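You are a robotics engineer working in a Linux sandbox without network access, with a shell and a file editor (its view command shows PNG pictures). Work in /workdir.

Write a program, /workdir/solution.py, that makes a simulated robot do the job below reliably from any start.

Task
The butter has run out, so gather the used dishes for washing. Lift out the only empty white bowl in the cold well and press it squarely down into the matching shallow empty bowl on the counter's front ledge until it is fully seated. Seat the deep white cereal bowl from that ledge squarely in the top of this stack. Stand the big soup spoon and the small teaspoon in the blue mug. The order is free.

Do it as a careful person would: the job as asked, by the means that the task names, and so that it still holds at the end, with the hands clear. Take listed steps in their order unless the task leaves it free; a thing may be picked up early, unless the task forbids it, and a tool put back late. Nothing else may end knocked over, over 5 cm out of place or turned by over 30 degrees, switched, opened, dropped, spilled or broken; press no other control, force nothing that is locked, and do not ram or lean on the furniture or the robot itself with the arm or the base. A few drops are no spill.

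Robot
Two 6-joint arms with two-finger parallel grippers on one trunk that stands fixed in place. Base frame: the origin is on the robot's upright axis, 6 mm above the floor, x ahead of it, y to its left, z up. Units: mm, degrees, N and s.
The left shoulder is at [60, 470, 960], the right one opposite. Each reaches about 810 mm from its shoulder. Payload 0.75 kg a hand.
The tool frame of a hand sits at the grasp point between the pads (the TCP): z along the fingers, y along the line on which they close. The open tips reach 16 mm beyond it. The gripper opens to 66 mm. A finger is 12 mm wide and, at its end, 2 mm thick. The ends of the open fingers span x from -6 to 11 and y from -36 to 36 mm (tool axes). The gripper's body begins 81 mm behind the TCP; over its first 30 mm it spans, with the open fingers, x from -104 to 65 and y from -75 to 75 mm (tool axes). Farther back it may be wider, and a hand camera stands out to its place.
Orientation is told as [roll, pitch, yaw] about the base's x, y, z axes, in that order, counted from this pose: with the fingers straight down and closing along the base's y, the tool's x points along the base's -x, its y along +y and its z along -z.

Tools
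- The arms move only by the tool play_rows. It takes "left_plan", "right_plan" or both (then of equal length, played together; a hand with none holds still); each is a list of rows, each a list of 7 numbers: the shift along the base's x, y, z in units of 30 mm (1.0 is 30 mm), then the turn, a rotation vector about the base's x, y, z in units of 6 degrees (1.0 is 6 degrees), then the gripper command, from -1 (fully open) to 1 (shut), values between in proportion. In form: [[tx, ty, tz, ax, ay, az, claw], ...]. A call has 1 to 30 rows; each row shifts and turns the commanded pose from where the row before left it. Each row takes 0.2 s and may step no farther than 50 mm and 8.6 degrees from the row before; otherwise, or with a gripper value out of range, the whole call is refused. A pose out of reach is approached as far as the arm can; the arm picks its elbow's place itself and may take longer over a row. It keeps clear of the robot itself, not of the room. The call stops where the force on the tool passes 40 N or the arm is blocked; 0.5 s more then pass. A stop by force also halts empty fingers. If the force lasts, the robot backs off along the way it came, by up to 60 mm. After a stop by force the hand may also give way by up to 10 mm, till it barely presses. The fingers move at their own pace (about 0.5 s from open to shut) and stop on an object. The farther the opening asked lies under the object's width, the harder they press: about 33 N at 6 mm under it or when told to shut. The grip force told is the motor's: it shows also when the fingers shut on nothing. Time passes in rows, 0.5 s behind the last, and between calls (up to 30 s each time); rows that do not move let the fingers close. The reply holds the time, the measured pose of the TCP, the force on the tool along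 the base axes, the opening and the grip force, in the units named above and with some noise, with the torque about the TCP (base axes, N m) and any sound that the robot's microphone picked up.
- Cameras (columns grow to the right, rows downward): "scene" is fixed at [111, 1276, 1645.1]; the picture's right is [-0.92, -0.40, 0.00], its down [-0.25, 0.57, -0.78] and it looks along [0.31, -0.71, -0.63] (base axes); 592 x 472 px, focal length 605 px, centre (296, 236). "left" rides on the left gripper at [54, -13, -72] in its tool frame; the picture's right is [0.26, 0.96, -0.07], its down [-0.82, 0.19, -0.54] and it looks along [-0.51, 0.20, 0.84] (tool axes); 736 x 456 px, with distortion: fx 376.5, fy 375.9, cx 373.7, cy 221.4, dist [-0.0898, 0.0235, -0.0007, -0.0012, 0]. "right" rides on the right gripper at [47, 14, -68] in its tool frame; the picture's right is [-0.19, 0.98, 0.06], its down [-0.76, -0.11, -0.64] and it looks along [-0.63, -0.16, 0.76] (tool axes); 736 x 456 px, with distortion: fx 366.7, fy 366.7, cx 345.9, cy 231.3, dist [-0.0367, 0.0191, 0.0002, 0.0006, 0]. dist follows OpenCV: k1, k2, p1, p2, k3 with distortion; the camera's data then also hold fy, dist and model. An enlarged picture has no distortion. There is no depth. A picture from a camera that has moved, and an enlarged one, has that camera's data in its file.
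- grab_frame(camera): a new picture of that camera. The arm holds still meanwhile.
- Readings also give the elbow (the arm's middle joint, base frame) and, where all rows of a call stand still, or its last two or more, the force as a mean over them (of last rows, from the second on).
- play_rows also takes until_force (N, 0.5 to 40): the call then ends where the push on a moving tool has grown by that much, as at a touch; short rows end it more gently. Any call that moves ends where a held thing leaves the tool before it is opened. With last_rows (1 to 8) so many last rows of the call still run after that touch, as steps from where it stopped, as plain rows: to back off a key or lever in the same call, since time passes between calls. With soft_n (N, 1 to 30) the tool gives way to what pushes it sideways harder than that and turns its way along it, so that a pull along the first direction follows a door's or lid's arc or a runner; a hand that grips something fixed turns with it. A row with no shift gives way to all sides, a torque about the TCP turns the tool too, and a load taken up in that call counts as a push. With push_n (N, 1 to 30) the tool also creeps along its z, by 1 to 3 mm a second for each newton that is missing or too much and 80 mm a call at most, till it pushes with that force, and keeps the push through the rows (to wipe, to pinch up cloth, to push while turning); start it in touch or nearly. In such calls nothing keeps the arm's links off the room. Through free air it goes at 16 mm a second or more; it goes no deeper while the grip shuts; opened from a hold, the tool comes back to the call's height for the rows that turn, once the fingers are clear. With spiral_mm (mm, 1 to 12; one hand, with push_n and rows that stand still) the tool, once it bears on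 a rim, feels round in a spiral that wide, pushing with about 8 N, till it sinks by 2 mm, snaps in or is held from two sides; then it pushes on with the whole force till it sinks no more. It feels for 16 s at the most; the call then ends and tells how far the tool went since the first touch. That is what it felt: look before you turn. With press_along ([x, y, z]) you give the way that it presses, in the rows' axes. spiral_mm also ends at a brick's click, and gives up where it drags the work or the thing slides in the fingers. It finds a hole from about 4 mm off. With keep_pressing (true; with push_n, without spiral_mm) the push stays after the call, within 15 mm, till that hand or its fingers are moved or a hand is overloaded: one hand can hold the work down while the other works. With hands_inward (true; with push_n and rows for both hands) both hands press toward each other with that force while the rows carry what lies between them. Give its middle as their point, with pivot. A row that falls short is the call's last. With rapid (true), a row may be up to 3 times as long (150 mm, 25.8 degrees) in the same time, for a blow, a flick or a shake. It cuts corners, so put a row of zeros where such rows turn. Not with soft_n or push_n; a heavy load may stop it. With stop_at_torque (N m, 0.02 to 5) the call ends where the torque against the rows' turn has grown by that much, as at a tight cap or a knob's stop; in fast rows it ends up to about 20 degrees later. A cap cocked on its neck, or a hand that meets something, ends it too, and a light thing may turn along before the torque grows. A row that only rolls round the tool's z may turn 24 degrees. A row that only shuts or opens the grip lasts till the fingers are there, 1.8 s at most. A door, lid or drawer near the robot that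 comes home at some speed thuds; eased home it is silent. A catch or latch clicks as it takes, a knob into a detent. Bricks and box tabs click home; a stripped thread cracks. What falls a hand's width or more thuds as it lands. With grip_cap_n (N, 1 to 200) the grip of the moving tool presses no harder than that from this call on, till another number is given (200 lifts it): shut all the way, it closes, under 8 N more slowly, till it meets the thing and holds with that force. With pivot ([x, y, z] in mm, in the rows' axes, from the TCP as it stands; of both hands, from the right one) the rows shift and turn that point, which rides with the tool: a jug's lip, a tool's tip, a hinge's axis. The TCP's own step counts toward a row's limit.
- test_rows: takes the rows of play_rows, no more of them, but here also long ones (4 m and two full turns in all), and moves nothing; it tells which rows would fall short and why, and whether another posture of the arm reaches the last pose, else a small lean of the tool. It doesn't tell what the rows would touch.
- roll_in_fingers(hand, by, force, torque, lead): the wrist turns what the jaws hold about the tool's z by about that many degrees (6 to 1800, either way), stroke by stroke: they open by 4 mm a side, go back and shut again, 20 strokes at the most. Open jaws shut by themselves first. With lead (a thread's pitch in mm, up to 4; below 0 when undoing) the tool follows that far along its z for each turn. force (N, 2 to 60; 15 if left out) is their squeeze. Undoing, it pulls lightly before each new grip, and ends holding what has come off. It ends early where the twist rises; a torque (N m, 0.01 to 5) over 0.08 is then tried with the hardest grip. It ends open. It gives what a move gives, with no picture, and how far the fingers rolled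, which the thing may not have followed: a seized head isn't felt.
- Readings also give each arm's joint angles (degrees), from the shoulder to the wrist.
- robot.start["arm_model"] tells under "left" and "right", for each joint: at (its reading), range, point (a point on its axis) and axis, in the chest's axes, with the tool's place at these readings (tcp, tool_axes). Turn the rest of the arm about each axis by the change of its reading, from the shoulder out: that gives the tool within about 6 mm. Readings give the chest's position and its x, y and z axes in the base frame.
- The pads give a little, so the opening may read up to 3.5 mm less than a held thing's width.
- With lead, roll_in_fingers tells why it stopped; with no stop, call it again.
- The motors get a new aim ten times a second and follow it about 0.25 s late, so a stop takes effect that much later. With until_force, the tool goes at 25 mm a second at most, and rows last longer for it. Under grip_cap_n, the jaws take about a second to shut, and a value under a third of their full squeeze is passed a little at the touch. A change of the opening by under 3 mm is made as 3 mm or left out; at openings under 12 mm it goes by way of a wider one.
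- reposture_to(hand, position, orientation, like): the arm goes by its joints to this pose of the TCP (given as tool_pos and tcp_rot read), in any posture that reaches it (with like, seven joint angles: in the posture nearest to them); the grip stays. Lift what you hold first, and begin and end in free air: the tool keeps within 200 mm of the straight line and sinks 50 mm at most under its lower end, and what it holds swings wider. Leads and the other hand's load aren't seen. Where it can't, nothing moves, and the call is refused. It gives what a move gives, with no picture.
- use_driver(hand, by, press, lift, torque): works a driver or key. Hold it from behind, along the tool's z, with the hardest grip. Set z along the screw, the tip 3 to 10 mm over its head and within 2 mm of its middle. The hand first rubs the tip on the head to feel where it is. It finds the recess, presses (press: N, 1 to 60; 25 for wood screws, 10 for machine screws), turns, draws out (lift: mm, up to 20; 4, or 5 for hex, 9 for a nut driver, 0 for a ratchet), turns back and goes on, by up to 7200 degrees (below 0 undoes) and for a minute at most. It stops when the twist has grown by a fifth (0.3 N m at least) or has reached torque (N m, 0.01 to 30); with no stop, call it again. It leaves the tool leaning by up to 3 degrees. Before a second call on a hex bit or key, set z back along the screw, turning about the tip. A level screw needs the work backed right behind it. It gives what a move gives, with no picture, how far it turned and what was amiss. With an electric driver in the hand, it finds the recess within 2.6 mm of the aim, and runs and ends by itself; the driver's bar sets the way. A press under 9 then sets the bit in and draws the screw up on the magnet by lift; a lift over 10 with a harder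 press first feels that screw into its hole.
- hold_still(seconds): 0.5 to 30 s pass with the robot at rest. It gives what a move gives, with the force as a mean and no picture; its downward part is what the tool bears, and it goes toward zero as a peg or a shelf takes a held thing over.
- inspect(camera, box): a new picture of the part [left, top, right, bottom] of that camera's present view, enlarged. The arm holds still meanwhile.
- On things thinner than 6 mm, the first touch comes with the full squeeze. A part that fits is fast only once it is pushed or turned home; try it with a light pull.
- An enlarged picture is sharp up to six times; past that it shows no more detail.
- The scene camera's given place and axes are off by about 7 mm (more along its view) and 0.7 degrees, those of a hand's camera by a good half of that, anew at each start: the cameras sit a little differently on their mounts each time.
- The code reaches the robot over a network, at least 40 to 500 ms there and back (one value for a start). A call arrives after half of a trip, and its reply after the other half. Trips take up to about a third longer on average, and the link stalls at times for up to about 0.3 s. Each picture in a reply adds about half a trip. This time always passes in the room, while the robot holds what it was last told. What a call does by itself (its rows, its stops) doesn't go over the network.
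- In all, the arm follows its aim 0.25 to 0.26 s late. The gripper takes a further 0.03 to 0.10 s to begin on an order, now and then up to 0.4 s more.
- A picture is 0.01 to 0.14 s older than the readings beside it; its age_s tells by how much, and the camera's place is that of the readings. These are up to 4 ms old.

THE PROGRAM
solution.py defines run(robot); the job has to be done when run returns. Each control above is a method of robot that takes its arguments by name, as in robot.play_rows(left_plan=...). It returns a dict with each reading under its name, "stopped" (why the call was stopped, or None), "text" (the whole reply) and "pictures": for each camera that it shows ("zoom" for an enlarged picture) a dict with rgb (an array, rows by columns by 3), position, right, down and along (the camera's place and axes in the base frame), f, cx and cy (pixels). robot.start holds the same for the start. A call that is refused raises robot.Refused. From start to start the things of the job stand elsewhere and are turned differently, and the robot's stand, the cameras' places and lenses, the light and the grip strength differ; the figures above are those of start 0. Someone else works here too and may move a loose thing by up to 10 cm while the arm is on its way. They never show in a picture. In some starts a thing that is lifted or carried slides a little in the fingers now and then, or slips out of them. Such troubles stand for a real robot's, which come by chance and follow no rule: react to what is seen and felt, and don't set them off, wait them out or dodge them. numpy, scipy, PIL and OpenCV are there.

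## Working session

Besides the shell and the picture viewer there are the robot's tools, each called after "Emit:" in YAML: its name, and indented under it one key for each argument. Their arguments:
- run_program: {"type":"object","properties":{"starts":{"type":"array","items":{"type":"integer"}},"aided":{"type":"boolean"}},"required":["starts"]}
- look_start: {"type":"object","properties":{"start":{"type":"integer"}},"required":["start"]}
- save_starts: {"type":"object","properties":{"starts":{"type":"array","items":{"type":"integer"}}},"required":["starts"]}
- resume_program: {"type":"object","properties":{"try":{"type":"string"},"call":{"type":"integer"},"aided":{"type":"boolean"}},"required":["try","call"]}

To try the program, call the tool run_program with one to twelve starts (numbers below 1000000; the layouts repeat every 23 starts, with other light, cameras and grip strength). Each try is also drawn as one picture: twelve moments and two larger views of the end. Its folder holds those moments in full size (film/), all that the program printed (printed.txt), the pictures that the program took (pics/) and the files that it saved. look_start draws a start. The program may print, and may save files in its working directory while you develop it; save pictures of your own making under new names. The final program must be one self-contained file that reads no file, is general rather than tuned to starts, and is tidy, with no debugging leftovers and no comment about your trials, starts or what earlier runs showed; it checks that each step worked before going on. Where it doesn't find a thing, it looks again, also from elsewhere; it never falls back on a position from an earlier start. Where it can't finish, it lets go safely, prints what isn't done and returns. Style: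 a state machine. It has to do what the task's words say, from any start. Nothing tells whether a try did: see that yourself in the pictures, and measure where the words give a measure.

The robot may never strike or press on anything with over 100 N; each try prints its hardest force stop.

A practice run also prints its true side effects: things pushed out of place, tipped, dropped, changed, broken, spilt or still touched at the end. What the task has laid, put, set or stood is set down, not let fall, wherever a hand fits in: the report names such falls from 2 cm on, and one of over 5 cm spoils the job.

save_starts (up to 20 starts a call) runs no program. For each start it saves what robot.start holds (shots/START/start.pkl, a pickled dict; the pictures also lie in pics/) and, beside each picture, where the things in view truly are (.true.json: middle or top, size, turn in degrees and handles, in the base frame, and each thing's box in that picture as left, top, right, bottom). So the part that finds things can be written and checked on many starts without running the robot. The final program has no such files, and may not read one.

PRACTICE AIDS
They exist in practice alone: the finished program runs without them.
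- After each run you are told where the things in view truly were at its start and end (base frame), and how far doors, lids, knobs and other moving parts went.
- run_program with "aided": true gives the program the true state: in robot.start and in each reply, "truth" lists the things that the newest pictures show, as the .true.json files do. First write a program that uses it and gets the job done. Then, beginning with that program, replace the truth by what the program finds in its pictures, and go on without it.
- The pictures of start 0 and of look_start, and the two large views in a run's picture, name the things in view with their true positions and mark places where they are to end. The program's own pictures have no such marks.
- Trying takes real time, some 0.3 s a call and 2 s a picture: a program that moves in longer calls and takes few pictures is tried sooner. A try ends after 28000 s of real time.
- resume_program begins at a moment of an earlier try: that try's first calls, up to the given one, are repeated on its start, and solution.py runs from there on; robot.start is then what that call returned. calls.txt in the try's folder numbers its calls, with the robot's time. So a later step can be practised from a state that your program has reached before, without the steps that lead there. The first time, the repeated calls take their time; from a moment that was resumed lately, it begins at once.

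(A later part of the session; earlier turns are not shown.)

```bash
cd /workdir && cat dev/brief.sh; ls runs | tail -15; for r in 019_start51 018_start46 018_start47 017_start41; do echo == $r; awk '/STATE stand_spoon/{p=1} /STATE check_spoon|STATE recover/{p=0} p' runs/$r/log.txt | cut -c1-200; done
```

```text
#!/bin/bash
for d in "$@"; do echo "== $d"; grep -e SETBACK -e "GRASP" -e held_bowl -e "top tilt" -e pressed -e eased -e " slid" -e FALLEN -e AGAIN -e "in mug" -e SLIP -e "TRUE mug" -e "TRUE spare" -e "still" -e SOUND -e "HELD pic .*bowl" -e "l 0  at.*gap [1-9]\.[0-9] " -e "r 0  at.*gap [1-9]\.[0-9] " /workdir/runs/$d/log.txt | sed -E 's/ +play.*gap/ gap/; s/ fingers.*turns/ turns/; s/array|np.float64|relay None//g; s/err \[[^]]*\] in tool//; s/ +/ /g' | sed -E "s/HELD pic [a-z]* bowl//; s/stack seen True//; s/TRUE spare bowl [^m]*/base /; s/ z \[.*//" | grep -v "still scene True" | cut -c1-110 | awk '/GRASP|SETBACK/{printf "\n"} {printf "%s;", $0} END{print ""}'; done
016_start10
016_start20
017_start40
017_start41
017_start42
017_start43
017_start44
017_start45
018_start46
018_start47
018_start48
018_start49
018_start50
019_start51
019_start52
== 019_start51
STATE stand_spoon teaspoon call 257 t 430.0 cpu 43
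     play 258 r 2  at [ 581.9    1.2 1089.9] err [-0.4 -0.7 -0.7] [ 0.  -0.1  0.2] F [17.6 23.8  1.4] bend 40 gap 6.5 
     play 259 r 1  at [ 581.9   -0.  1077.6] err [-0.4 -1.9  5. ] [ 0.6 -0.3 -0.1] F [5.2 8.9 4.3] bend 43 gap 6.5 
     play 260 r 2  at [ 582.1    1.2 1061.9] err [-0.2 -0.6  7.2] [ 0.1 -0.4  0.1] F [2.5 3.1 5.9] bend 45 gap 6.5 
  TRUE teaspoon [585.0, 6.0, 1035.0] moved [  0.  -1. -50.] yaw -162.0 tilt 79 z [965.0, 1106.0]
  HELD pic teaspoon err [ 2.  -3.7  4.8] in tool [5.  4.  0.1] tilt 78.9 79
    sight scene blue mug 0.83 1.00 [-10.    4.4  -9. ] [-0.6 -0.9]
     play 262 r 2  at [ 582.5    1.2 1032.8] err [ 0.2 -0.6 -1.9] [ 0.   0.1 -0.3] F [2.6 4.5 6.2] bend 47 gap 6.5 
     play 263 r 1  at [ 583.1    2.8 1018.4] err [ 0.8  0.9 -0.3] [ 0.1  0.  -0.3] F [2.1 3.6 4.3] bend 48 gap 6.5 
     play 264 r 1  at [ 580.8    2.6 1005.1] err [-1.4  0.8 -0.6] [0.1 0.3 0.5] F [0.3 2.8 4.6] bend 50 gap 6.5 
     play 265 r 1  at [ 581.6    2.6 1004.2] err [-0.6  0.8  5.5] [-0.  -0.6  0.3] F [-0.3 -0.4  7.1] bend 50 gap 6.5 
     play 266 r 1  at [ 581.3    2.2 1004.1] err [-1.   0.3  5.4] [ 0.2 -0.4  0. ] F [ -9.7 -15.2   7.3] bend 50 gap 6.5 
     play 267 r 1  at [ 581.7    2.4 1004.3] err [-0.6  0.5  9.6] [ 0.2 -0.8  0.1] F [-6.4 -5.7 11.3] bend 50 gap 6.5 
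     play 268 r 1  at [ 581.9    2.3 1004.2] err [-0.4  0.4  9.5] [ 0.3 -0.8  0.1] F [-5.7 -4.5 16.7] bend 50 gap 6.5 
     play 269 r 0  at [ 579.7    4.7 1003.7] err   F [-8.2 -7.8 14.2] bend 50 gap 21.2 
     play 270 r 10  at [524.7  -8.6 992.2] err [  2.3  -0.7 -23.8] [-0.4  1.6 -0.1] F [ 9.8 16.8 -0.3] bend 66 gap 22.3 
     play 271 r 5  at [ 524.6  -11.8 1026.6] err [ -0.1  -3.2 -15.7] [-1.5  1.1 -0.4] F [-1.7 -1.1 -8.8] bend 64 gap 22.7 
STATE stand_spoon soup spoon call 294 t 488.9 cpu 47
     play 295 r 1  at [ 590.1   10.  1120.8] err [ 0.4 -1.1  1.1] [ 0.3 -0.3 -0.1] F [27.8 18.3  2.7] bend 33 gap 8.6 
     play 296 r 1  at [ 588.4   10.1 1102.2] err [-1.2 -1.   0.4] [-0.2  0.3  0.2] F [28.  17.7  2.9] bend 37 gap 8.6 
     play 297 r 1  at [ 589.1   12.1 1084.9] err [-0.6  1.   1.1] [ 0.3 -0.3  0. ] F [21.5 13.9  2.4] bend 40 gap 8.6 
  TRUE soup spoon [590.0, 20.0, 1049.0] moved [ -3.  -1. -53.] yaw -124.0 tilt 82 z [960.0, 1138.0]
  HELD pic soup spoon err [ 1.6 -3.7  3.8] in tool [ 2.8  3.2 -3.4] tilt 84.0 82
    sight scene blue mug 0.82 1.00 [-10.3   4.4  -9.8] [-0.1 -0.7]
     play 299 r 2  at [ 588.1   11.3 1063.8] err [-1.3  0.2  0.2] [-0.1 -0.1  0.1] F [12.7  7.9  2. ] bend 44 gap 8.6 
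     play 300 r 1  at [ 589.3   11.5 1059.2] err [-0.1  0.4 11.6] [ 1.3 -0.7 -0.3] F [17.1 12.6  9.1] bend 46 gap 8.6 
     play 301 r 1  at [ 588.    10.9 1058.6] err [-1.4 -0.2 11.1] [ 0.7 -0.3 -0. ] F [-6.9 -2.3  6. ] bend 46 gap 8.6 
     play 302 r 1  at [ 588.2   10.3 1058.7] err [-0.3  0.7 -5.3] [-0.7 -0.1  0.2] F [18.6 13.1  3.2] bend 47 gap 8.6 
     play 303 r 1  at [ 588.9    8.4 1058.3] err [ 0.4 -1.2 10.3] [ 0.8 -0.6 -0.3] F [15.5 12.   8.2] bend 49 gap 8.6 
     play 304 r 1  at [ 588.3    7.7 1057.6] err [-0.2 -1.9  9.6] [ 0.7 -0.4 -0.3] F [-1.3  1.  11.4] bend 49 gap 8.6 
     play 305 r 1  at [ 587.5    8.7 1057.3] err [-0.1  0.6 -6.7] [-1.   0.3  0.2] F [8.9 6.4 7. ] bend 50 gap 8.6 
     play 306 r 1  at [ 588.4    9.8 1056.1] err [0.7 1.7 8.1] [ 0.9 -0.7  0.1] F [ 4.8  5.4 12.7] bend 51 gap 8.6 
     play 307 r 1  at [ 588.     8.2 1048.5] err [0.3 0.2 0.6] [ 0.1  0.2 -0.1] F [ 6.9  5.9 12.8] bend 52 gap 7.9 
     play 308 r 1  at [ 587.     7.7 1034.3] err [-0.7 -0.4 -0.6] [ 0. -0.  0.] F [ 6.6  5.7 12.1] bend 54 gap 7.2 
     play 309 r 1  at [ 588.     8.7 1028.9] err [0.4 0.7 0.9] [ 0.4  0.5 -0.1] F [ 2.2  2.7 15.5] bend 54 gap 6.5 
     play 310 r 1  at [ 587.8    8.4 1028.9] err [0.2 0.4 5. ] [ 1.   0.7 -0.1] F [ 4.6  6.5 17.6] bend 54 gap 6.5 
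     play 311 r 0  at [ 590.3    5.2 1028.1] err   F [ 3.3  1.2 14.7] bend 54 gap 22.3 
     play 312 r 10  at [559.2 -45.7 999.5] err [ -1.5  -0.1 -40.7] [-3.6  1.1  0.7] F [17.  12.5 -4.7] bend 73 gap 22.3 
     play 313 r 5  at [ 559.7  -46.6 1043.6] err [ 0.5 -0.9 -5.9] [-0.5  0.2 -0. ] F [ 0.4 -0.7 -8.3] bend 70 gap 22.3 
== 018_start46
STATE stand_spoon teaspoon call 158 t 262.8 cpu 29
     play 159 l 2  at [ 518.7  525.6 1092.2] err [ 0.2 -1.5  0.5] [ 0.1  0.1 -0.1] F [ 0.7 -1.5  4.7] bend 101 gap 6.4 
     play 160 l 1  at [ 519.1  526.7 1073.4] err [ 0.7 -0.5 -0.3] [-0.2  0.   0.1] F [0.5 0.9 4.5] bend 103 gap 6.4 
     play 161 l 1  at [ 518.9  528.  1056.7] err [0.4 0.8 0.9] [-0.   0.   0.1] F [ 0.6 -2.4  6. ] bend 104 gap 6.4 
  TRUE teaspoon [518.0, 529.0, 1024.0] moved [  0.   0. -56.] yaw -134.0 tilt 76 z [954.0, 1093.0]
  HELD pic teaspoon err [3.7 2.1 8.3] in tool [-9.  -1.3  1.8] tilt 78.4 76
    sight scene blue mug 0.75 0.72 [ 0.9 -3.7 -5.2] [1.3 0.6]
     play 163 l 2  at [ 518.   527.4 1034.5] err [-0.5  0.6 -1.3] [-0.   0.1 -0.1] F [1.6 2.2 6.1] bend 107 gap 6.4 
     play 164 l 1  at [ 518.7  526.4 1020.8] err [ 0.2 -0.5  1. ] [ 0.3 -0.  -0. ] F [1.2 0.7 4.9] bend 107 gap 6.4 
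     play 165 l 1  at [ 517.4  526.4 1007.3] err [-1.1 -0.5  0.5] [ 0.  -0.2 -0. ] F [ 2.3 -0.2  5.4] bend 109 gap 6.4 
     play 166 l 1  at [ 518.8  525.8 1006.7] err [ 0.3 -1.   6.9] [ 0.5 -0.3 -0.3] F [-1.6 -0.9 12.7] bend 109 gap 6.4 
     play 167 l 1  at [ 519.6  525.9 1006.8] err [ 1.1 -1.   7. ] [ 0.7 -0.8 -0.4] F [-8.7 -2.3 20.7] bend 109 gap 6.4 
     play 168 l 0  at [ 521.   523.8 1006.9] err   F [-4.8 -2.8 15.4] bend 109 gap 21.8 
     play 169 l 10  at [ 480.7  485.4 1003.5] err [ -0.6   4.4 -17.2] [-1.1  2.   1.4] F [13.7 -3.1 -5.4] bend 113 gap 22.4 
     play 170 l 5  at [ 480.4  483.5 1050.9] err [-0.3 -1.9 -2.6] [ 0.1  0.2 -0.3] F [ 1.2 -0.2 -9. ] bend 109 gap 22.4 
STATE stand_spoon soup spoon call 197 t 332.2 cpu 46
     play 198 l 1  at [ 521.7  503.9 1131.1] err [-1.4 -1.8  1.2] [-0.2 -0.2 -0.5] F [9.  3.  5.7] bend 89 gap 8.6 
     play 199 l 1  at [ 522.7  506.1 1115. ] err [-0.4  0.5  3.2] [ 0.2 -0.4  0.3] F [0.3 1.  5.6] bend 92 gap 8.6 
     play 200 l 2  at [ 522.6  504.9 1091.3] err [-0.5 -0.8 -2.6] [-0.2  0.2 -0.2] F [-2.7 -0.9  2.4] bend 95 gap 8.6 
  TRUE soup spoon [522.0, 505.0, 1047.0] moved [ -2.  -1. -58.] yaw 161.0 tilt 84 z [958.0, 1136.0]
  HELD pic soup spoon err [ 2.7 -1.3  2.7] in tool [-3.9 -0.1  1. ] tilt 83.6 84
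    sight scene blue mug 0.72 0.72 [ 1.2 -3.5 -5.9] [0.6 0.9]
     play 202 l 1  at [ 523.8  505.3 1076.1] err [ 0.6 -0.2  2.2] [ 0.2 -0.   0. ] F [0.7 1.1 5.2] bend 97 gap 8.6 
     play 203 l 1  at [ 524.   505.  1058.2] err [ 0.9 -0.5  0.3] [ 0.1 -0.  -0. ] F [0.8 0.4 6.1] bend 99 gap 8.6 
     play 204 l 1  at [ 523.7  506.5 1045.4] err [0.5 1.  0.5] [0.  0.  0.2] F [0.7 1.6 6.9] bend 101 gap 8.6 
     play 205 l 1  at [ 522.9  506.4 1038.5] err [-0.3  0.9  0.6] [ 0.1 -0.1  0.2] F [1.2 2.  7.1] bend 102 gap 8.6 
     play 206 l 1  at [ 523.2  505.7 1033. ] err [-0.   0.2 -0.9] [-0.  -0.   0.3] F [1.2 3.2 6.2] bend 103 gap 8.6 
     play 207 l 0  at [ 523.3  505.4 1032.6] err   F [0.  0.8 5.6] bend 103 gap 24.6 
     play 208 l 11  at [ 477.9  524.1 1063.8] err [ 0.1 -1.3 -2.6] [-0.2  0.5 -0.2] F [13.1  5.  -0.5] bend 106 gap 24.6 
     play 209 l 5  at [ 478.   525.4 1112. ] err [ 0.   1.3 -1.8] [-0.   0.2  0.2] F [ 2.1  0.3 -9.3] bend 98 gap 24.6 
== 018_start47
STATE stand_spoon teaspoon call 136 t 236.1 cpu 22
     play 137 r 2  at [ 393.1 -628.9 1090. ] err [ 0.9  0.7 -0.5] [-0.4  0.   0.3] F [15.6  1.2  4.9] bend 88 gap 6.3 
     play 138 r 1  at [ 391.  -629.1 1074.4] err [-1.2  0.5  2. ] [-0.2 -0.3  0.1] F [5.3 1.1 5. ] bend 91 gap 6.3 
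     play 139 r 2  at [ 392.6 -629.9 1053.2] err [ 0.4 -0.3 -1.2] [ 0.2  0.  -0.2] F [1.7 1.3 5.7] bend 93 gap 6.3 
  TRUE teaspoon [393.0, -633.0, 1027.0] moved [ -1.   2. -59.] yaw 83.0 tilt 77 z [957.0, 1096.0]
  HELD pic teaspoon err [ 2.  -2.5 -2. ] in tool [ 0.1 -2.3  3.1] tilt 78.3 77
    sight scene blue mug 0.86 1.00 [-5.8 -8.  -6. ] [ 1.4 -0.9]
     play 141 r 1  at [ 392.2 -630.3 1035.1] err [ 0.1 -0.6  0.6] [ 0.3  0.2 -0.1] F [1.7 1.  6. ] bend 96 gap 6.3 
     play 142 r 1  at [ 391.2 -631.4 1018.8] err [-0.9 -1.7  0.3] [-0.2 -0.1 -0.1] F [ 1.5 -0.7  5.4] bend 99 gap 6.3 
     play 143 r 1  at [ 393.1 -629.2 1005.3] err [ 1.   0.5 -0.2] [-0.3 -0.1 -0.1] F [ 2.2 -0.8  6.1] bend 100 gap 6.3 
     play 144 r 1  at [ 392.9 -628.3  998.6] err [0.8 1.4 0.1] [0.  0.2 0.5] F [1.7 1.5 6.2] bend 101 gap 6.3 
     play 145 r 1  at [ 392.2 -630.   994.8] err [ 0.  -0.3  0.2] [ 0.2 -0.2  0. ] F [2.5 1.4 5.4] bend 101 gap 6.3 
     play 146 r 0  at [ 392.  -630.4  994.8] err   F [2.2 2.1 6.4] bend 101 gap 22.2 
     play 147 r 11  at [ 395.3 -587.3 1033.3] err [-1.  -0.1 -2.9] [ 0.3 -0.  -0.4] F [ 0.5 -1.1 -8.4] bend 96 gap 22.2 
     play 148 r 5  at [ 395.9 -586.7 1082.7] err [ 0.6  0.5 -0.6] [-0.1  0.2  0. ] F [ 1.4 -1.4 -7.9] bend 88 gap 22.2 
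STATE stand_spoon soup spoon call 169 t 284.1 cpu 25
     play 170 r 1  at [ 408.6 -602.8 1119.2] err [ 0.3 -0.7 -1.2] [0.3 0.2 0. ] F [ 1.  -5.3  2.5] bend 114 gap 8.4 
     play 171 r 1  at [ 407.9 -600.9 1103.2] err [-0.4  1.2  0.8] [-0.1  0.1 -0.2] F [-1.3 -2.7  5. ] bend 116 gap 8.4 
     play 172 r 1  at [ 409.4 -602.5 1085.1] err [ 1.1 -0.4  0.7] [-0.4 -0.2  0.1] F [ 1.7 -0.8  5.3] bend 118 gap 8.4 
  TRUE soup spoon [414.0, -595.0, 1052.0] moved [ -2.   1. -46.] yaw -149.0 tilt 84 z [962.0, 1141.0]
  HELD pic soup spoon err [-0.9 -9.5 -5.2] in tool [-6.   8.2 -3.7] tilt 83.1 84
    sight scene blue mug 0.84 1.00 [-5.7 -7.9 -6.4] [ 1.3 -0.7]
     play 174 r 2  at [ 407.9 -602.6 1064.5] err [-0.3 -0.4 -0. ] [-0.1 -0.1  0.1] F [ 2.4 -1.3  5.8] bend 120 gap 8.4 
     play 175 r 1  at [ 407.5 -602.4 1048.9] err [-0.7 -0.1  0.4] [ 0.2 -0.3 -0.2] F [ 0.  -3.7  6.3] bend 122 gap 8.4 
     play 176 r 1  at [ 407.6 -602.5 1034.8] err [-0.6 -0.3 -0.7] [ 0.2 -0.  -0.1] F [-1.5 -0.9  3.3] bend 123 gap 8.4 
     play 177 r 1  at [ 408.4 -602.2 1028.9] err [0.2 0.1 0.4] [-0.1  0.2 -0.1] F [-1.  -3.3  4.5] bend 124 gap 8.4 
     play 178 r 1  at [ 408.2 -602.  1024.7] err [0.  0.2 0.2] [-0.1  0.1 -0. ] F [-0.2 -3.6  5.6] bend 124 gap 8.4 
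     play 179 r 0  at [ 408.2 -601.3 1023.7] err   F [-1.6 -0.3  4.3] bend 124 gap 24.3 
     play 180 r 11  at [ 354.9 -624.9 1033. ] err [ 0.6  0.6 -1.2] [0.3 0.2 0.2] F [ 4.8 -5.3 -6.7] bend 125 gap 24.3 
     play 181 r 5  at [ 354.3 -626.6 1082.2] err [-0.6 -1.7 -0.7] [-0.   0.2 -0.2] F [ 0.5 -0.1 -7.6] bend 120 gap 24.3 
== 017_start41
STATE stand_spoon teaspoon call 142 t 258.5 cpu 37
     play 143 r 2  at [ 460.4 -505.3 1107.9] err [-0.9 -0.1  1.9] [-0.  -0.5 -0. ] F [0.4 1.7 5.8] bend 98 gap 6.5 
     play 144 r 1  at [ 461.4 -504.9 1088.2] err [0.1 0.4 0.2] [ 0.2 -0.2 -0. ] F [0.4 0.7 5.5] bend 101 gap 6.5 
     play 145 r 1  at [ 461.1 -505.8 1069.4] err [-0.2 -0.5 -0.6] [-0.1 -0.1 -0.1] F [0.4 1.1 5.1] bend 104 gap 6.5 
  TRUE teaspoon [466.0, -508.0, 1040.0] moved [  0.   3. -58.] yaw 145.0 tilt 77 z [970.0, 1109.0]
  HELD pic teaspoon err [-2.  -3.6  1.4] in tool [ 1.4  4.1 -0.6] tilt 78.5 77
    sight scene blue mug 0.87 1.00 [ -6.6  -9.2 -11.2] [ 0.7 -1.1]
     play 147 r 1  at [ 461.4 -504.5 1050.7] err [0.1 0.8 0.7] [0.  0.2 0.3] F [0.6 2.7 6.6] bend 106 gap 6.5 
     play 148 r 1  at [ 461.4 -505.2 1034. ] err [ 0.2  0.1 -0.1] [0.  0.2 0.3] F [0.4 1.1 7.4] bend 109 gap 6.5 
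     play 149 r 1  at [ 460.5 -507.8 1020.9] err [-0.7 -2.5 -0.1] [-0.2 -0.3 -0.7] F [ 0.9 -0.2  6.3] bend 111 gap 6.5 
     play 150 r 1  at [ 461.1 -504.8 1013. ] err [-0.1  0.5 -1. ] [0.  0.1 0.1] F [0.3 0.  5.5] bend 112 gap 6.5 
     play 151 r 1  at [ 461.6 -504.6 1011. ] err [0.3 0.7 1. ] [0.  0.1 0.2] F [0.3 0.4 7.1] bend 112 gap 6.5 
     play 152 r 0  at [ 462.2 -505.3 1011.6] err   F [ 1.2 -0.8  0.7] bend 112 gap 22.5 
     play 153 r 10  at [ 424.6 -478.5 1045.4] err [-0.9  0.4 -5.8] [-0.4  1.3  0.1] F [ 2.6 -1.5 -9.3] bend 112 gap 22.5 
     play 154 r 5  at [ 425.  -477.  1096.3] err [0.3 1.5 0.9] [ 0.1  0.  -0.1] F [ 2.8 -1.  -7.9] bend 104 gap 22.5 
STATE stand_spoon soup spoon call 182 t 338.1 cpu 56
     play 183 r 2  at [ 470.1 -505.4 1136.9] err [-1.3  0.   1.9] [-0.1 -0.3 -0.3] F [0.9 0.1 7.1] bend 91 gap 8.5 
     play 184 r 1  at [ 471.1 -504.  1117.3] err [-0.3  1.5  0.3] [0.3 0.  0.5] F [0.3 0.6 6.3] bend 95 gap 8.5 
     play 185 r 1  at [ 471.1 -506.3 1098.9] err [-0.3 -0.8 -0.1] [-0.   0.1 -0.1] F [0.6 0.9 6.3] bend 98 gap 8.5 
  TRUE soup spoon [469.0, -504.0, 1058.0] moved [ -1.   3. -58.] yaw 156.0 tilt 73 z [971.0, 1146.0]
  HELD pic soup spoon err [-2.2 -3.7  1.9] in tool [-1.  -4.3 -1.7] tilt 75.1 73
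    sight scene blue mug 0.82 1.00 [ -7.   -9.6 -11.8] [ 0.8 -1.1]
     play 187 r 1  at [ 471.2 -506.1 1078.9] err [-0.1 -0.6 -0.2] [-0.1 -0.1 -0.4] F [ 0.9 -0.7  5.6] bend 101 gap 8.5 
     play 188 r 1  at [ 471.3 -504.4 1063. ] err [ 0.   1.1 -0. ] [-0.2 -0.2  0.4] F [-0.2  1.1  6.5] bend 104 gap 8.5 
     play 189 r 1  at [ 471.3 -504.9 1049.6] err [-0.1  0.6 -0.5] [-0.1  0.1 -0.1] F [0.5 2.1 6.4] bend 106 gap 8.5 
     play 190 r 1  at [ 471.3 -505.8 1043. ] err [-0.1 -0.3 -0.1] [0.2 0.  0. ] F [0.4 1.1 6.8] bend 107 gap 8.5 
     play 191 r 1  at [ 471.7 -506.1 1039.4] err [ 0.4 -0.6  0.3] [ 0.3  0.1 -0.1] F [0.6 0.9 6.8] bend 107 gap 8.5 
     play 192 r 0  at [ 471.8 -506.6 1039.6] err   F [ 1.8 -0.2  0.7] bend 107 gap 24.5 
     play 193 r 11  at [ 432.6 -488.7 1077.1] err [-0.3  0.5 -4.7] [-0.2  1.1  0.3] F [ 2.9 -0.2 -8.2] bend 107 gap 24.5 
     play 194 r 5  at [ 432.6 -488.1 1128.6] err [-0.   0.7  1.5] [ 0.  -0.6  0.3] F [ 1.5 -0.2 -7.8] bend 98 gap 24.5 
```

```bash
cd /workdir && cat src/a_geometry.py src/b_pictures.py; cat build.sh
```

```text
"""Gather the used dishes: stack the two bowls in the shallow one, stand both spoons in the mug.

Units are millimetres, degrees and newtons, in the robot's base frame.
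"""
import contextlib
import copy
import itertools
from collections import namedtuple

import cv2
import numpy as np
from scipy.interpolate import PchipInterpolator
from scipy.ndimage import gaussian_filter1d
from scipy.spatial.transform import Rotation

# ------------------------------------------------------------------ geometry

UP = np.array([0.0, 0.0, 1.0])
ZERO = np.zeros(3)
FINGERS_DOWN = np.diag([-1.0, 1.0, -1.0])
SIDES = ("left", "right")


def top_rated(pairs):
    """Of pairs of a rating and a thing, the thing with the highest rating, or None."""
    return max(pairs, key=lambda pair: pair[0], default=(0, None))[1]


def norm(v):
    return np.linalg.norm(v, axis=-1)


def unit(v):
    v = np.asarray(v, float)
    return v / np.maximum(norm(v), 1e-9)[..., None]


def level(v):
    """The horizontal part of a vector."""
    return np.asarray(v, float) * [1, 1, 0]


def heading(degrees):
    a = np.radians(degrees)
    return np.stack([np.cos(a), np.sin(a), np.zeros_like(a)], -1)


def bearing(v):
    return np.degrees(np.arctan2(v[1], v[0]))


def angle_between(a, b):
    return np.degrees(np.arccos(np.clip(unit(a) @ unit(b), -1, 1)))


def turn(vector):
    """Rotation matrix of a rotation vector in degrees."""
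    return cv2.Rodrigues(np.radians(np.asarray(vector, float)))[0]


def swing_between(a, b):
    """The rotation vector of the shortest turn from one direction to another."""
    return unit(np.cross(a, b)) * angle_between(a, b)


def turn_vector(matrix):
    return np.degrees(Rotation.from_matrix(matrix).as_rotvec())


class Pose(namedtuple("Pose", "p R")):
    """A place and three axes (the columns of R)."""

    def apply(self, points):
        return self.p + np.asarray(points, float) @ self.R.T

    def local(self, points):
        return (np.asarray(points, float) - self.p) @ self.R

    def times(self, other):
        return Pose(self.apply(other.p), self.R @ other.R)

    def inverse(self):
        return Pose(-self.p @ self.R, self.R.T)

    def shifted(self, by):
        return Pose(self.p + by, self.R)

    @property
    def tilt(self):
        return angle_between(self.R[:, 2], UP)

    def towards(self, other, share):
        return Pose(self.p + share * (other.p - self.p),
                    turn(share * turn_vector(other.R @ self.R.T)) @ self.R)


def upright(point):
    return Pose(point, np.eye(3))


def swung(pose, pivot, swing):
    """A pose turned about a point by a rotation vector."""
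    return Pose(pivot, turn(swing)).times(pose.shifted(-pivot))


class Kinematics:
    """One arm. Joints are counted so that both arms turn the same way."""

    FLANGE = np.array([[0.0, 0, 1], [0, 1, 0], [-1, 0, 0]])
    MOVING = [0, 1, 3, 4, 5, 6]

    def __init__(self, start, side):
        model = start["arm_model"][side]
        shoulder, elbow, wrist = np.array(model["point"])[[1, 3, 5]]
        self.shoulder = shoulder + start["chest position"]
        self.upper, self.fore = norm(elbow - shoulder), norm(wrist - elbow)
        self.hand = norm(model["tcp"] - wrist)
        mirror = np.sign(model["axis"][0][2])
        self.signs = np.array([mirror, 1, 1, mirror, 1, mirror])
        self.limits = np.array(model["range"])[self.MOVING]
        ahead = np.cross(model["axis"][1], UP)
        lean = np.degrees(np.arctan2((elbow - shoulder) @ ahead, (elbow - shoulder) @ UP))
        self.crank = lean - model["at"][1]

    def joints(self, reading):
        return np.array(reading)[self.MOVING] * self.signs

    def chain(self, q):
        """Tool pose, elbow and wrist at the joint angles q."""
        waist = turn([0, 0, q[0]])
        elbow = self.shoulder + (waist @ turn([0, q[1] + self.crank, 0]))[:, 2] * self.upper
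        R = waist @ turn([0, q[1] + q[2] - 90, 0])
        wrist = elbow + R[:, 0] * self.fore
        R = R @ turn([q[3], 0, 0]) @ turn([0, q[4], 0]) @ turn([q[5], 0, 0]) @ self.FLANGE
        return Pose(wrist + R[:, 2] * self.hand, R), elbow, wrist

    def forward(self, q):
        return self.chain(q)[0]

    def inverse(self, pose):
        """Joint angles, elbow up and wrist bent down; the arm is stretched if it can't reach."""
        wrist = pose.p - pose.R[:, 2] * self.hand - self.shoulder
        span = norm(wrist)

        def corner(near, far):
            cosine = (near ** 2 + span ** 2 - far ** 2) / (2 * near * span)
            return np.degrees(np.arccos(np.clip(cosine, -1, 1)))

        waist, rise = bearing(wrist), 90 - angle_between(wrist, UP)
        shoulder = 90 - rise - corner(self.upper, self.fore) - self.crank
        dip = corner(self.fore, self.upper) - rise
        M = (turn([0, 0, waist]) @ turn([0, dip, 0])).T @ pose.R @ self.FLANGE.T
        hand = np.degrees([np.arctan2(M[1, 0], -M[2, 0]), np.arccos(np.clip(M[0, 0], -1, 1)),
                           np.arctan2(M[0, 1], M[0, 2])])
        return np.array([waist, shoulder, 90 + dip - shoulder, *hand])

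    def slack(self, q):
        """Degrees left to the nearest joint stop, the stretched elbow or the straight wrist."""
        return min((q - self.limits[:, 0]).min(), (self.limits[:, 1] - q).min(),
                   q[2] - self.crank - 10, q[4] - 8)


# ------------------------------------------------------------------ pictures

# A finger's cross-sections in the tool frame: z, x from and to, y from and to (beyond half the gap).
FINGER = np.array([[16, -4, 9, 0, 3], [-45, -23, 27, 6, 28], [-80, -19, 21, 9, 30]], float)


def finger_sections(gap, count):
    """Corners of `count` cross-sections of each finger, shaped (finger, section, corner, xyz)."""
    zs = np.linspace(FINGER[0, 0], FINGER[-1, 0], count)
    cuts = np.column_stack([np.interp(-zs, -FINGER[:, 0], column) for column in FINGER.T])
    finger = cuts[:, [[1, 3, 0], [1, 4, 0], [2, 3, 0], [2, 4, 0]]] + [0, gap / 2, 0]
    return np.array([finger, finger * [1, -1, 1]])


def blur(image, sigma):
    return cv2.GaussianBlur(image, (0, 0), sigma)


class Picture:
    """An image with its camera. `told` is the camera's pose as read, `pose` the best estimate."""

    def __init__(self, data, camera, tool=None, joints=None, gap=None):
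        self.camera, self.tool, self.joints = camera, tool, joints
        self.rgb = np.asarray(data["rgb"], np.float32)
        self.tone = np.sqrt(self.rgb + 4)
        self.soft = blur(self.tone, 0.7)
        u, _, vt = np.linalg.svd(np.column_stack([data["right"], data["down"], data["along"]]))
        self.pose = self.told = Pose(np.array(data["position"], float), u @ vt)
        self.focal = np.array([data["f"], data.get("fy", data["f"])], float)
        self.middle = np.array([data["cx"], data["cy"]]) - 0.5
        self.dist = np.array(data.get("dist", np.zeros(5)), float)
        self.size = np.array(self.rgb.shape[1::-1])
        self.free = np.ones(self.rgb.shape[:2], np.float32)
        if tool is not None:
            for finger in tool.apply(finger_sections(gap, 16)):
                for piece in zip(finger, finger[1:]):
                    self.hide(np.vstack(piece))
            self.free = cv2.erode(self.free, cv2.getStructuringElement(cv2.MORPH_ELLIPSE, (33, 33)))

    def hide(self, points):
        """Marks what lies behind the hull of these points as not seen."""
        pixels = np.clip(self.project(points), -4000, 4000).astype(np.int32)
        cv2.fillConvexPoly(self.free, cv2.convexHull(pixels), 0)

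    def hide_balls(self, balls):
        for ball in balls:
            pixel = np.clip(self.project(ball[:3]), -4000, 4000).astype(int)
            cv2.circle(self.free, pixel.tolist(), int(min(ball[3] / self.pixel_size(ball[:3]), 500)), 0, -1)

    def without(self, hulls):
        """A copy in which these hulls hide what lies behind them."""
        other = copy.copy(self)
        other.free = self.free.copy()
        for points in hulls:
            ahead = points[self.pose.local(points)[:, 2] > 0.4 * norm(points - self.pose.p)]
            if len(ahead) > 2:
                other.hide(ahead)
        return other

    def project(self, points):
        local = self.pose.local(points)
        depth = np.maximum(local[..., 2], 1e-2)
        x, y = local[..., 0] / depth, local[..., 1] / depth
        k1, k2, p1, p2, k3 = self.dist
        r2 = np.minimum(x * x + y * y, 3)
        gain = 1 + r2 * (k1 + r2 * (k2 + r2 * k3)) + np.where(r2 < 3, 2 * (p1 * y + p2 * x), 0)
        return np.stack([x * gain + p2 * r2, y * gain + p1 * r2], -1) * self.focal + self.middle

    def sample(self, image, points):
        """Values of one of this picture's images at points in the room."""
        pixels = np.clip(self.project(points), -9, 9999).astype(np.float32)
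        grid = pixels.reshape(-1, pixels.shape[-2], 2)
        values = cv2.remap(image, grid, None, cv2.INTER_LINEAR)
        return values.reshape(pixels.shape[:-1] + image.shape[2:])

    def sees(self, points):
        return self.sample(self.free, points) > 0.99

    def changes_since(self, earlier):
        """How surely each pixel differs, from 0 to 1, from an earlier enlargement by the same fixed camera."""
        now, then = (np.vstack([np.column_stack([np.diag(p.focal), p.middle]), UP]) @ p.told.R.T
                     for p in (self, earlier))
        before = cv2.warpPerspective(earlier.soft, now @ np.linalg.inv(then), self.size.tolist(),
                                     borderMode=cv2.BORDER_REPLICATE)
        change = norm(self.soft - before * np.median(self.soft / before, axis=(0, 1)))
        return np.clip(change - np.median(change) - 0.4, 0, 1) * self.free

    def pixel_size(self, point):
        return max(self.pose.local(point)[2], 1) / self.focal[0]

    def apart(self, point, other):
        """The distance between two points across the line of sight."""
        return norm(np.cross(point - other, unit(point - self.pose.p)))

    def onto(self, points, z):
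        """Where the lines of sight through these points meet the height z."""
        rays = points - self.pose.p
        return self.pose.p + rays * ((z - self.pose.p[2]) / rays[..., 2:])


def plane_grid(centre, half, step):
    """A level square of points; rows run along x and columns along y."""
    ticks = np.arange(-(half // step), half // step + 1) * step
    x, y = np.meshgrid(ticks, ticks, indexing="ij")
    return centre + np.stack([x, y, np.zeros_like(x)], -1)


def edge_field(picture, grid, floor):
    """Edge directions over a plane grid, as doubled-angle vectors no longer than one."""
    tone = blur(picture.sample(picture.tone, grid), 0.7)
    gx, gy = np.gradient(tone, axis=(0, 1))
    xx, yy, xy = (gx * gx).mean(2), (gy * gy).mean(2), (gx * gy).mean(2)
    seen = cv2.erode(picture.sees(grid).astype(np.float32), np.ones((5, 5)))
    energy = (xx + yy) * seen
    weight = seen / (energy + 0.5 * blur(energy, 4) + floor ** 2)
    return np.dstack([(xx - yy) * weight, 2 * xy * weight])


def doubled(normals):
    n = unit(normals[..., :2])
    return np.stack([n[..., 0] ** 2 - n[..., 1] ** 2, 2 * n[..., 0] * n[..., 1]], -1)


def match_outline(field, cells, normals):
    """How well an outline (in cells from its middle) fits the edge field at every cell."""
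    cells = np.rint(cells[:, :2]).astype(int)
    half = np.abs(cells).max(0)
    kernel = np.zeros((*(2 * half + 1), 2), np.float32)
    np.add.at(kernel, tuple((cells + half).T), doubled(normals) / len(cells))
    return sum(cv2.filter2D(field[..., k], -1, kernel[..., k], borderType=cv2.BORDER_CONSTANT)
               for k in (0, 1))


def peaks(score, spacing, count):
    """Cells of the highest local maxima."""
    tops = np.argwhere((score >= cv2.dilate(score, np.ones((spacing, spacing)))) & (score > 0))
    return [tuple(cell) for cell in tops[np.argsort(-score[tuple(tops.T)])[:count]]]


def blueness(rgb):
    red, green, blue = np.moveaxis(rgb, -1, 0)
    return np.minimum(blue - red, 2 * (blue - green)) / (blue + red + 16) * (green > 0.9 * red)


#!/bin/bash
cd /workdir; if [ "$1" = final ]; then cat src/[a-y]_*.py > solution.py; else cat src/[a-z]_*.py > solution.py; fi; python -m pyflakes solution.py 2>/dev/null || python -m py_compile solution.py; wc -l solution.py
```

```bash
cd /workdir && cat src/c_vessels.py src/e_world.py
```

```text
# ------------------------------------------------------------------ bowls and mug in pictures

AROUND = heading(np.arange(0, 360, 3.0))
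SWINGS = np.vstack([ZERO, 7 * AROUND[::20], 15 * AROUND[::12], 24 * AROUND[::8]])


class Vessel:
    """The shape of something round. Its place is the middle of its rim."""

    def __init__(self, radius, height, lip, wall=(), slant=0.0, bite=0.0, nesting=0.0):
        self.radius, self.height, self.depth = radius, height, height - 6
        self.slant = slant  # of the wall just under the rim
        self.bite = bite  # how far the fingertips should reach past the rim
        self.nesting = nesting  # how far its rim stands over that of a shallow bowl in which it is seated
        bend = np.radians(np.linspace(-60, 170, 24))
        rings = [np.column_stack([radius - lip + lip * np.cos(bend), lip * np.sin(bend) - lip])]
        if wall:
            levels = np.linspace(-height, -2 * lip, len(wall) + 1)
            z = np.linspace(levels[0], levels[-1], 25)
            rings.append(np.column_stack([PchipInterpolator(levels, [*wall, radius - 0.6 * lip])(z), z]))
        self.profile = np.vstack(rings)
        radii = [*(wall or [radius]), radius]
        self.skin = np.vstack([AROUND[::5] * r + UP * z
                               for r, z in zip(radii, np.linspace(-height, 0, len(radii)))])

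    def nested_in(self, lower):
        """The shape of the stack that it makes when seated in another."""
        stack = copy.copy(self)
        stack.height = lower.height + self.nesting
        stack.profile = np.vstack([self.profile, lower.profile - [0, self.nesting]])
        stack.skin = np.vstack([self.skin, lower.skin - UP * self.nesting])
        return stack

    def outline(self, pose, eye):
        """Points of the outline as seen from `eye`, and their outward normals."""
        eye = pose.local(eye)
        r, z = self.profile.T
        slope = np.arctan2(r - (AROUND @ eye)[:, None], eye[2] - z)
        ring, slope = slope.argmax(1), slope.max(1)[:, None]
        points = AROUND * r[ring, None] + UP * z[ring, None]
        return pose.apply(points), (AROUND * np.cos(slope) + UP * np.sin(slope)) @ pose.R.T


SHALLOW = Vessel(75.8, 49.5, 2.8, (31, 48.2, 58.5, 66.3), 26, 19, 8)
DEEP = Vessel(75.0, 68.5, 1.0, (34, 49.9, 63.8, 71.5), 19, 26, 25)
MUG = Vessel(39.0, 95.0, 0.5)

# A vessel as one picture shows it. `support` is the share of the seen outline that has an edge on it,
# `seen` the share in view; the misfit of a small change d (shift, tilt) is `gain @ d - rest`.
Fit = namedtuple("Fit", "pose support seen gain rest")


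def edge_offsets(picture, points, normals, reach, pixel):
    """For each outline point: how far out the clearest edge lies, its strength, and if it is seen."""
    step = max(pixel / 2, reach / 24)
    offsets = np.arange(-int(reach / step) - 2, int(reach / step) + 3) * step
    lines = points[:, None] + normals[:, None] * offsets[:, None]
    along = unit(np.roll(points, 1, 0) - np.roll(points, -1, 0))[:, None]
    tone = np.mean([picture.sample(picture.tone, lines + along * s) for s in (-1.2, 0, 1.2)], 0)
    strength = norm(gaussian_filter1d(tone, 1.3, axis=1, order=1, mode="nearest"))
    crest = (strength[:, 1:-1] >= strength[:, :-2]) & (strength[:, 1:-1] > strength[:, 2:])
    best = 1 + (crest * (strength * np.exp(-0.7 * (offsets / reach) ** 2))[:, 1:-1]).argmax(1)
    before, at, after = (strength[np.arange(len(points)), best + k] for k in (-1, 0, 1))
    between = np.clip(0.5 * (before - after) / np.minimum(before - 2 * at + after, -1e-6), -1, 1)
    return offsets[best] + between * step, at * pixel / step, picture.sees(lines).all(1)


def fit_vessel(picture, shape, guess, reach=7.0, shift=(60, 60, 40), tilt=2.0, pivot=None):
    """Snaps a shape to the edges round a pose that may be off by `shift`, and by `tilt` about a pivot."""
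    pivot = guess.p if pivot is None else pivot
    pixel = picture.pixel_size(guess.p)
    noise = max(0.5 * pixel, 0.3)
    prior = np.diag(np.array([*shift, tilt, tilt]) ** -2.0)
    pose, state = guess, np.zeros(5)
    for share in (1, 0.7, 0.5, 0.3, 0.2, 0.2):
        width = max(reach * share, 2.2 * pixel, 1.5)
        points, normals = shape.outline(pose, picture.pose.p)
        offsets, strength, seen = edge_offsets(picture, points, normals, width, pixel)
        usable = seen & (strength > 0.08)
        if usable.sum() < 20:
            return None
        levers = np.cross(points - pivot - state[:3], normals)
        slopes, change = np.column_stack([normals, np.radians(levers[:, :2])]), np.zeros(5)
        for scale in np.geomspace(width / 2, max(noise, width / 8), 6):
            weight = usable / (1 + ((offsets - slopes @ change) / scale) ** 2) ** 2 / (3 * noise) ** 2
            change = np.linalg.solve(slopes.T * weight @ slopes + prior,
                                     slopes.T * weight @ offsets - prior @ state)
        state += change
        pose = Pose(pivot + state[:3], turn([*state[3:], 0])).times(guess.shifted(-pivot))
    misfit = offsets - slopes @ change
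    basis, gain = np.linalg.qr(slopes * np.sqrt(weight)[:, None])
    support = (usable & (np.abs(misfit) < 1.5 * noise)).sum() / seen.sum()
    return Fit(pose, support, seen.mean(), gain, basis.T @ (misfit * np.sqrt(weight)))


def fit_tilted(picture, shape, guess, pivot, shift, support, slides=(ZERO,)):
    """The best fit of a shape that may have swung any way about a pivot, and slid, or None."""
    rated = []
    for slide, swing in itertools.product(slides, SWINGS):
        hinge = pivot + slide / 2
        fit = fit_vessel(picture, shape, swung(guess.shifted(slide), hinge, swing), 9, shift, 8, hinge)
        if fit and fit.seen > 0.3 and fit.support > support:
            rated.append(((fit.support - 0.3) * fit.seen - norm(slide) / 250, fit))
    return top_rated(rated)


def ring_candidates(picture, shape, centre, half, rise, count, swing=ZERO):
    """Scores and poses of likely rims within `half` of centre and `rise` of its plane, the best first.

    The plane is level, but for the rotation vector `swing`.
    """
    picture = copy.copy(picture)
    picture.pose = swung(picture.pose, centre, -swing)
    step = max(shape.radius / 45, 0.8 * picture.pixel_size(centre))
    grid = plane_grid(centre, half + 1.2 * shape.radius, step)
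    field = blur(edge_field(picture, grid, 0.08), 1.0)
    drop = picture.pose.p[2] - centre[2]
    if drop < 2 * rise + 20:
        return []
    rises = np.linspace(-rise, rise, 2 * int(rise / drop * shape.radius / step + 0.5) + 1)
    rises -= rises.mean()
    scores = np.array([match_outline(field, AROUND * shape.radius * drop / (drop - r) / step, AROUND)
                       for r in rises])
    best, heights = scores.max(0) * (np.abs(grid - centre).max(2) <= half), centre[2] + rises[scores.argmax(0)]
    return [(best[cell], swung(upright(picture.onto(grid[cell], heights[cell])), centre, swing))
            for cell in peaks(best, int(0.5 * shape.radius / step), count)]


def is_empty(picture, shape, pose):
    """Whether a bowl's inside looks plain rather than patchy."""
    points = pose.apply(np.linspace(0.1, 0.85, 12)[:, None, None] * shape.radius * AROUND)
    shade, seen = np.log(picture.sample(picture.rgb, points) + 8), picture.sees(points)
    pairs = seen & np.roll(seen, 4, 1)
    return pairs.any() and np.abs(shade - np.roll(shade, 4, 1))[pairs].mean() < 0.11


def bowls_in(picture, shapes, centre, half):
    """Scores and fits of bowls with rims at about the height of centre, the best first."""
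    found = []
    for score, pose in ring_candidates(picture, shapes[0], centre, half, 30, 8):
        fits = [fit_vessel(picture, shape, pose) for shape in shapes if score > 0.25]
        fit = max(filter(None, fits), key=lambda f: f.support, default=None)
        if fit and fit.seen > 0.55 and abs(fit.pose.p[2] - centre[2]) < 60:
            found.append((score / fit.seen * (1 + fit.support) / 2, fit))
    return sorted(found, key=lambda entry: -entry[0])


def fallen_bowls_in(picture, shape, centre, half):
    """Yields the fits of empty bowls round centre, however they lie; the level ones come first."""
    for swing in SWINGS:
        for _, pose in ring_candidates(picture, shape, centre, half, 55, 4, swing):
            fit = fit_vessel(picture, shape, pose, 9, tilt=8)
            if fit and fit.seen > 0.55 and fit.support > 0.7 and is_empty(picture, shape, fit.pose):
                yield fit


def wall_blueness(picture, rim):
    facing = heading(bearing(picture.pose.p - rim) + np.arange(-60, 61, 10.0)) * MUG.radius
    points = rim + facing - UP * np.arange(20, 85, 10)[:, None, None]
    colours = picture.sample(picture.rgb, points)[picture.sees(points)]
    return np.median(blueness(colours)) if len(colours) else 0.0


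def mug_in(picture, centre, half):
    """The fit of the mug-sized ring with the bluest wall under it, or None."""
    grid = plane_grid(centre - UP * MUG.height / 2, half, 6.0)
    blue = blur(np.maximum(blueness(picture.sample(blur(picture.rgb, 1.5), grid)), 0), 3)
    best, best_score = None, 0.03
    for cell in peaks(blue, 21, 4):
        for score, pose in ring_candidates(picture, MUG, grid[cell] + UP * MUG.height / 2, 70, 25, 2):
            fit = fit_vessel(picture, MUG, pose, 5.0)
            if fit and fit.seen > 0.55 and fit.support > 0.55:
                score *= fit.support * (wall_blueness(picture, fit.pose.p) + 0.05)
                if score > best_score:
                    best, best_score = fit, score
    return best


# ------------------------------------------------------------------ what is known of the room

COUNTER_GUESS = 900.0
WELL_GUESS = -135.0

Sighting = namedtuple("Sighting", "camera told joints pose place size fit whiten")


class Survey:
    """Places of the vessels and the errors of arms and cameras, fitted together to all sightings."""

    def __init__(self, kinematics):
        self.kinematics = kinematics
        self.value, self.prior, self.sightings = {}, {}, []
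        self.add("counter", [COUNTER_GUESS], 25)
        self.add("scene", np.zeros(6), [7, 7, 12, 0.7, 0.7, 0.7])
        for side in SIDES:
            self.add(side, np.zeros(6), [2.5, 2.5, 3.5, 0.35, 0.35, 0.35])
            self.add((side, "joints"), np.zeros(6), 2.5)
            self.add((side, "shoulder"), np.zeros(3), 3)

    def add(self, key, guess, spread):
        self.value[key] = np.array(guess, float)
        self.prior[key] = (self.value[key].copy(), np.broadcast_to(spread, len(guess)).astype(float))

    @property
    def counter(self):
        return self.value["counter"][0]

    def pose_of(self, place):
        """A place is a rim's middle over the counter, and its swing about the two level axes."""
        return Pose(self.value[place][:3] + UP * self.counter, turn([*self.value[place][3:], 0]))

    def correction(self, side, joints):
        """What takes a pose as read at these joint angles to where it truly is."""
        arm = self.kinematics[side]
        true = arm.forward(joints + self.value[side, "joints"]).shifted(self.value[side, "shoulder"])
        return true.times(arm.forward(joints).inverse())

    def camera_pose(self, shot):
        error = self.value[shot.camera]
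        pose = shot.told.times(Pose(error[:3], turn(error[3:])))
        return pose if shot.camera == "scene" else self.correction(shot.camera, shot.joints).times(pose)

    def note(self, picture, fit, place, size):
        depth_doubt = (fit.pose.p - picture.pose.p) * picture.pixel_size(fit.pose.p) / 170 / fit.support ** 2
        wobble = np.column_stack([fit.gain * [0.7, 0.7, 0.7, 1, 1], fit.gain[:, :3] @ depth_doubt])
        whiten = np.linalg.inv(np.linalg.cholesky(np.eye(5) + wobble @ wobble.T))
        self.sightings.append(Sighting(picture.camera, picture.told, picture.joints, picture.pose,
                                       place, size, fit, whiten))
        return self.sightings[-1]

    def difference(self, sighting):
        """Shift and tilt from a vessel as sighted to where it is held to be."""
        camera, then, fit = self.camera_pose(sighting), sighting.pose, sighting.fit
        vessel = camera.inverse().times(self.pose_of(sighting.place))
        shift = then.apply(vessel.p / (1 + self.value[sighting.size] / 100)) - fit.pose.p
        lean = np.degrees(then.R @ vessel.R[:, 2] - fit.pose.R[:, 2])
        return np.array([*shift, -lean[1], lean[0]])

    def misfit(self, sighting):
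        return sighting.whiten @ (sighting.fit.gain @ self.difference(sighting) - sighting.fit.rest)

    def solve(self, rounds=3):
        ends = np.cumsum([len(v) for v in self.value.values()])
        slots = {key: np.arange(end - len(v), end) for (key, v), end in zip(self.value.items(), ends)}
        guess, spread = (np.concatenate(part) for part in zip(*self.prior.values()))
        for tolerance in np.geomspace(12, 4, rounds):
            normal = np.diag(spread ** -2)
            pull = normal @ (np.concatenate(list(self.value.values())) - guess)
            for sighting in self.sightings:
                keys = [key for key in ("counter", sighting.place, sighting.size, sighting.camera,
                                        (sighting.camera, "joints"), (sighting.camera, "shoulder"))
                        if key in self.value]
                misfit, slopes = self.misfit(sighting), []
                for key in keys:
                    for k in range(len(self.value[key])):
                        self.value[key][k] += 1e-3
                        slopes.append((self.misfit(sighting) - misfit) * 1e3)
                        self.value[key][k] -= 1e-3
                slopes, at = np.array(slopes), np.concatenate([slots[key] for key in keys])
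                weight = 1 / (1 + misfit @ misfit / tolerance ** 2)
                normal[np.ix_(at, at)] += weight * slopes @ slopes.T
                pull[at] += weight * slopes @ misfit
            change = np.linalg.solve(normal, pull)
            for key, at in slots.items():
                self.value[key] -= change[at]


class Dish:
    """A bowl or the mug. Each time it comes to stand somewhere, its place is estimated anew."""

    def __init__(self, survey, name, shape, foot=0.0):
        self.survey, self.name, self.shape = survey, name, shape
        self.place, self.known, self.fallen = (name, 0), False, False
        survey.add(name, [0], 1.0)
        self.expect(upright(ZERO), foot + shape.height, 1.0)

    def expect(self, pose, height, spread):
        """Takes the rim to be about there, `height` over the counter give or take `spread`, and level.

        For a fallen dish, neither its height nor its tilt is taken for granted.
        """
        swing = swing_between(UP, pose.R[:, 2]) * self.fallen
        spreads = (20, 8, 8) if self.fallen else (spread, 0.01, 0.01)
        self.survey.add(self.place, [*pose.p[:2], height, *swing[:2]], [100, 100, *spreads])

    def put(self, pose, height, spread):
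        """Starts on a new place."""
        self.place, self.known = (self.name, self.place[1] + 1), True
        self.expect(pose, height, spread)

    @property
    def height(self):
        return self.survey.value[self.place][2]

    @property
    def pose(self):
        return self.survey.pose_of(self.place)

    @property
    def rim(self):
        return self.pose.p

    @property
    def hull(self):
        return self.pose.apply(self.shape.skin)

    def note(self, picture, fit):
        return self.survey.note(picture, fit, self.place, self.name)


class Spoon:
    """A spoon; its pose is None while it isn't known where it is."""

    def __init__(self, name, shape):
        self.name, self.shape, self.pose, self.in_mug = name, shape, None, False
        self.backdrop = None  # a picture of the mug without it
        self.missed_at = []
        self.hunches = []  # ratings and poses of what looked a little like it in the last search

    @property
    def hull(self):
        return self.pose.apply(self.shape.outline + 4 * self.shape.normals)

    @property
    def rod(self):
        return Rod(*self.pose.apply([self.shape.handle_point(0), self.shape.tip]), 2 if self.in_mug else 12)


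class Drum(namedtuple("Drum", "top radius")):
    """An upright cylinder from `top` downward."""

    def distance(self, points):
        out, above = norm(level(points - self.top)) - self.radius, points[..., 2] - self.top[2]
        return np.where((out > 0) & (above > 0), np.hypot(out, above), np.maximum(out, above))


class Rod(namedtuple("Rod", "start end radius")):
    def distance(self, points):
        span = self.end - self.start
        share = np.clip((points - self.start) @ span / (span @ span), 0, 1)
        return norm(points - self.start - share[..., None] * span) - self.radius


class Counter(namedtuple("Counter", "edge inward")):
    """The top with its well: a point on the well's near edge, and the way across that edge."""

    LEDGE_DEPTH = 290
    WELL_SIDE = 300

    @property
    def along(self):
        return np.cross(UP, self.inward)

    @property
    def tiles(self):
        """Squares that cover the ledge along the well."""
        tile = np.array([[2, 0], [2, 40], [-150, 0], [-150, 40]])
        return [self.edge + (tile + [0, y]) @ [self.inward, self.along] for y in range(-240, 240, 40)]

    def beyond_edge(self, points):
        return (points - self.edge) @ self.inward

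    def over_well(self, points):
        return np.minimum(self.beyond_edge(points), self.WELL_SIDE - np.abs((points - self.edge) @ self.along))

    def bears(self, points):
        """Whether the top lies under these points, give or take a little."""
        return (self.over_well(points) < 15) & (self.beyond_edge(points) > -self.LEDGE_DEPTH - 25)

    def distance(self, points):
        inside, above = self.over_well(points), points[..., 2] - self.edge[2]
        return np.where(inside > 0, np.hypot(inside, np.maximum(above, 0)), np.maximum(above, inside))
```

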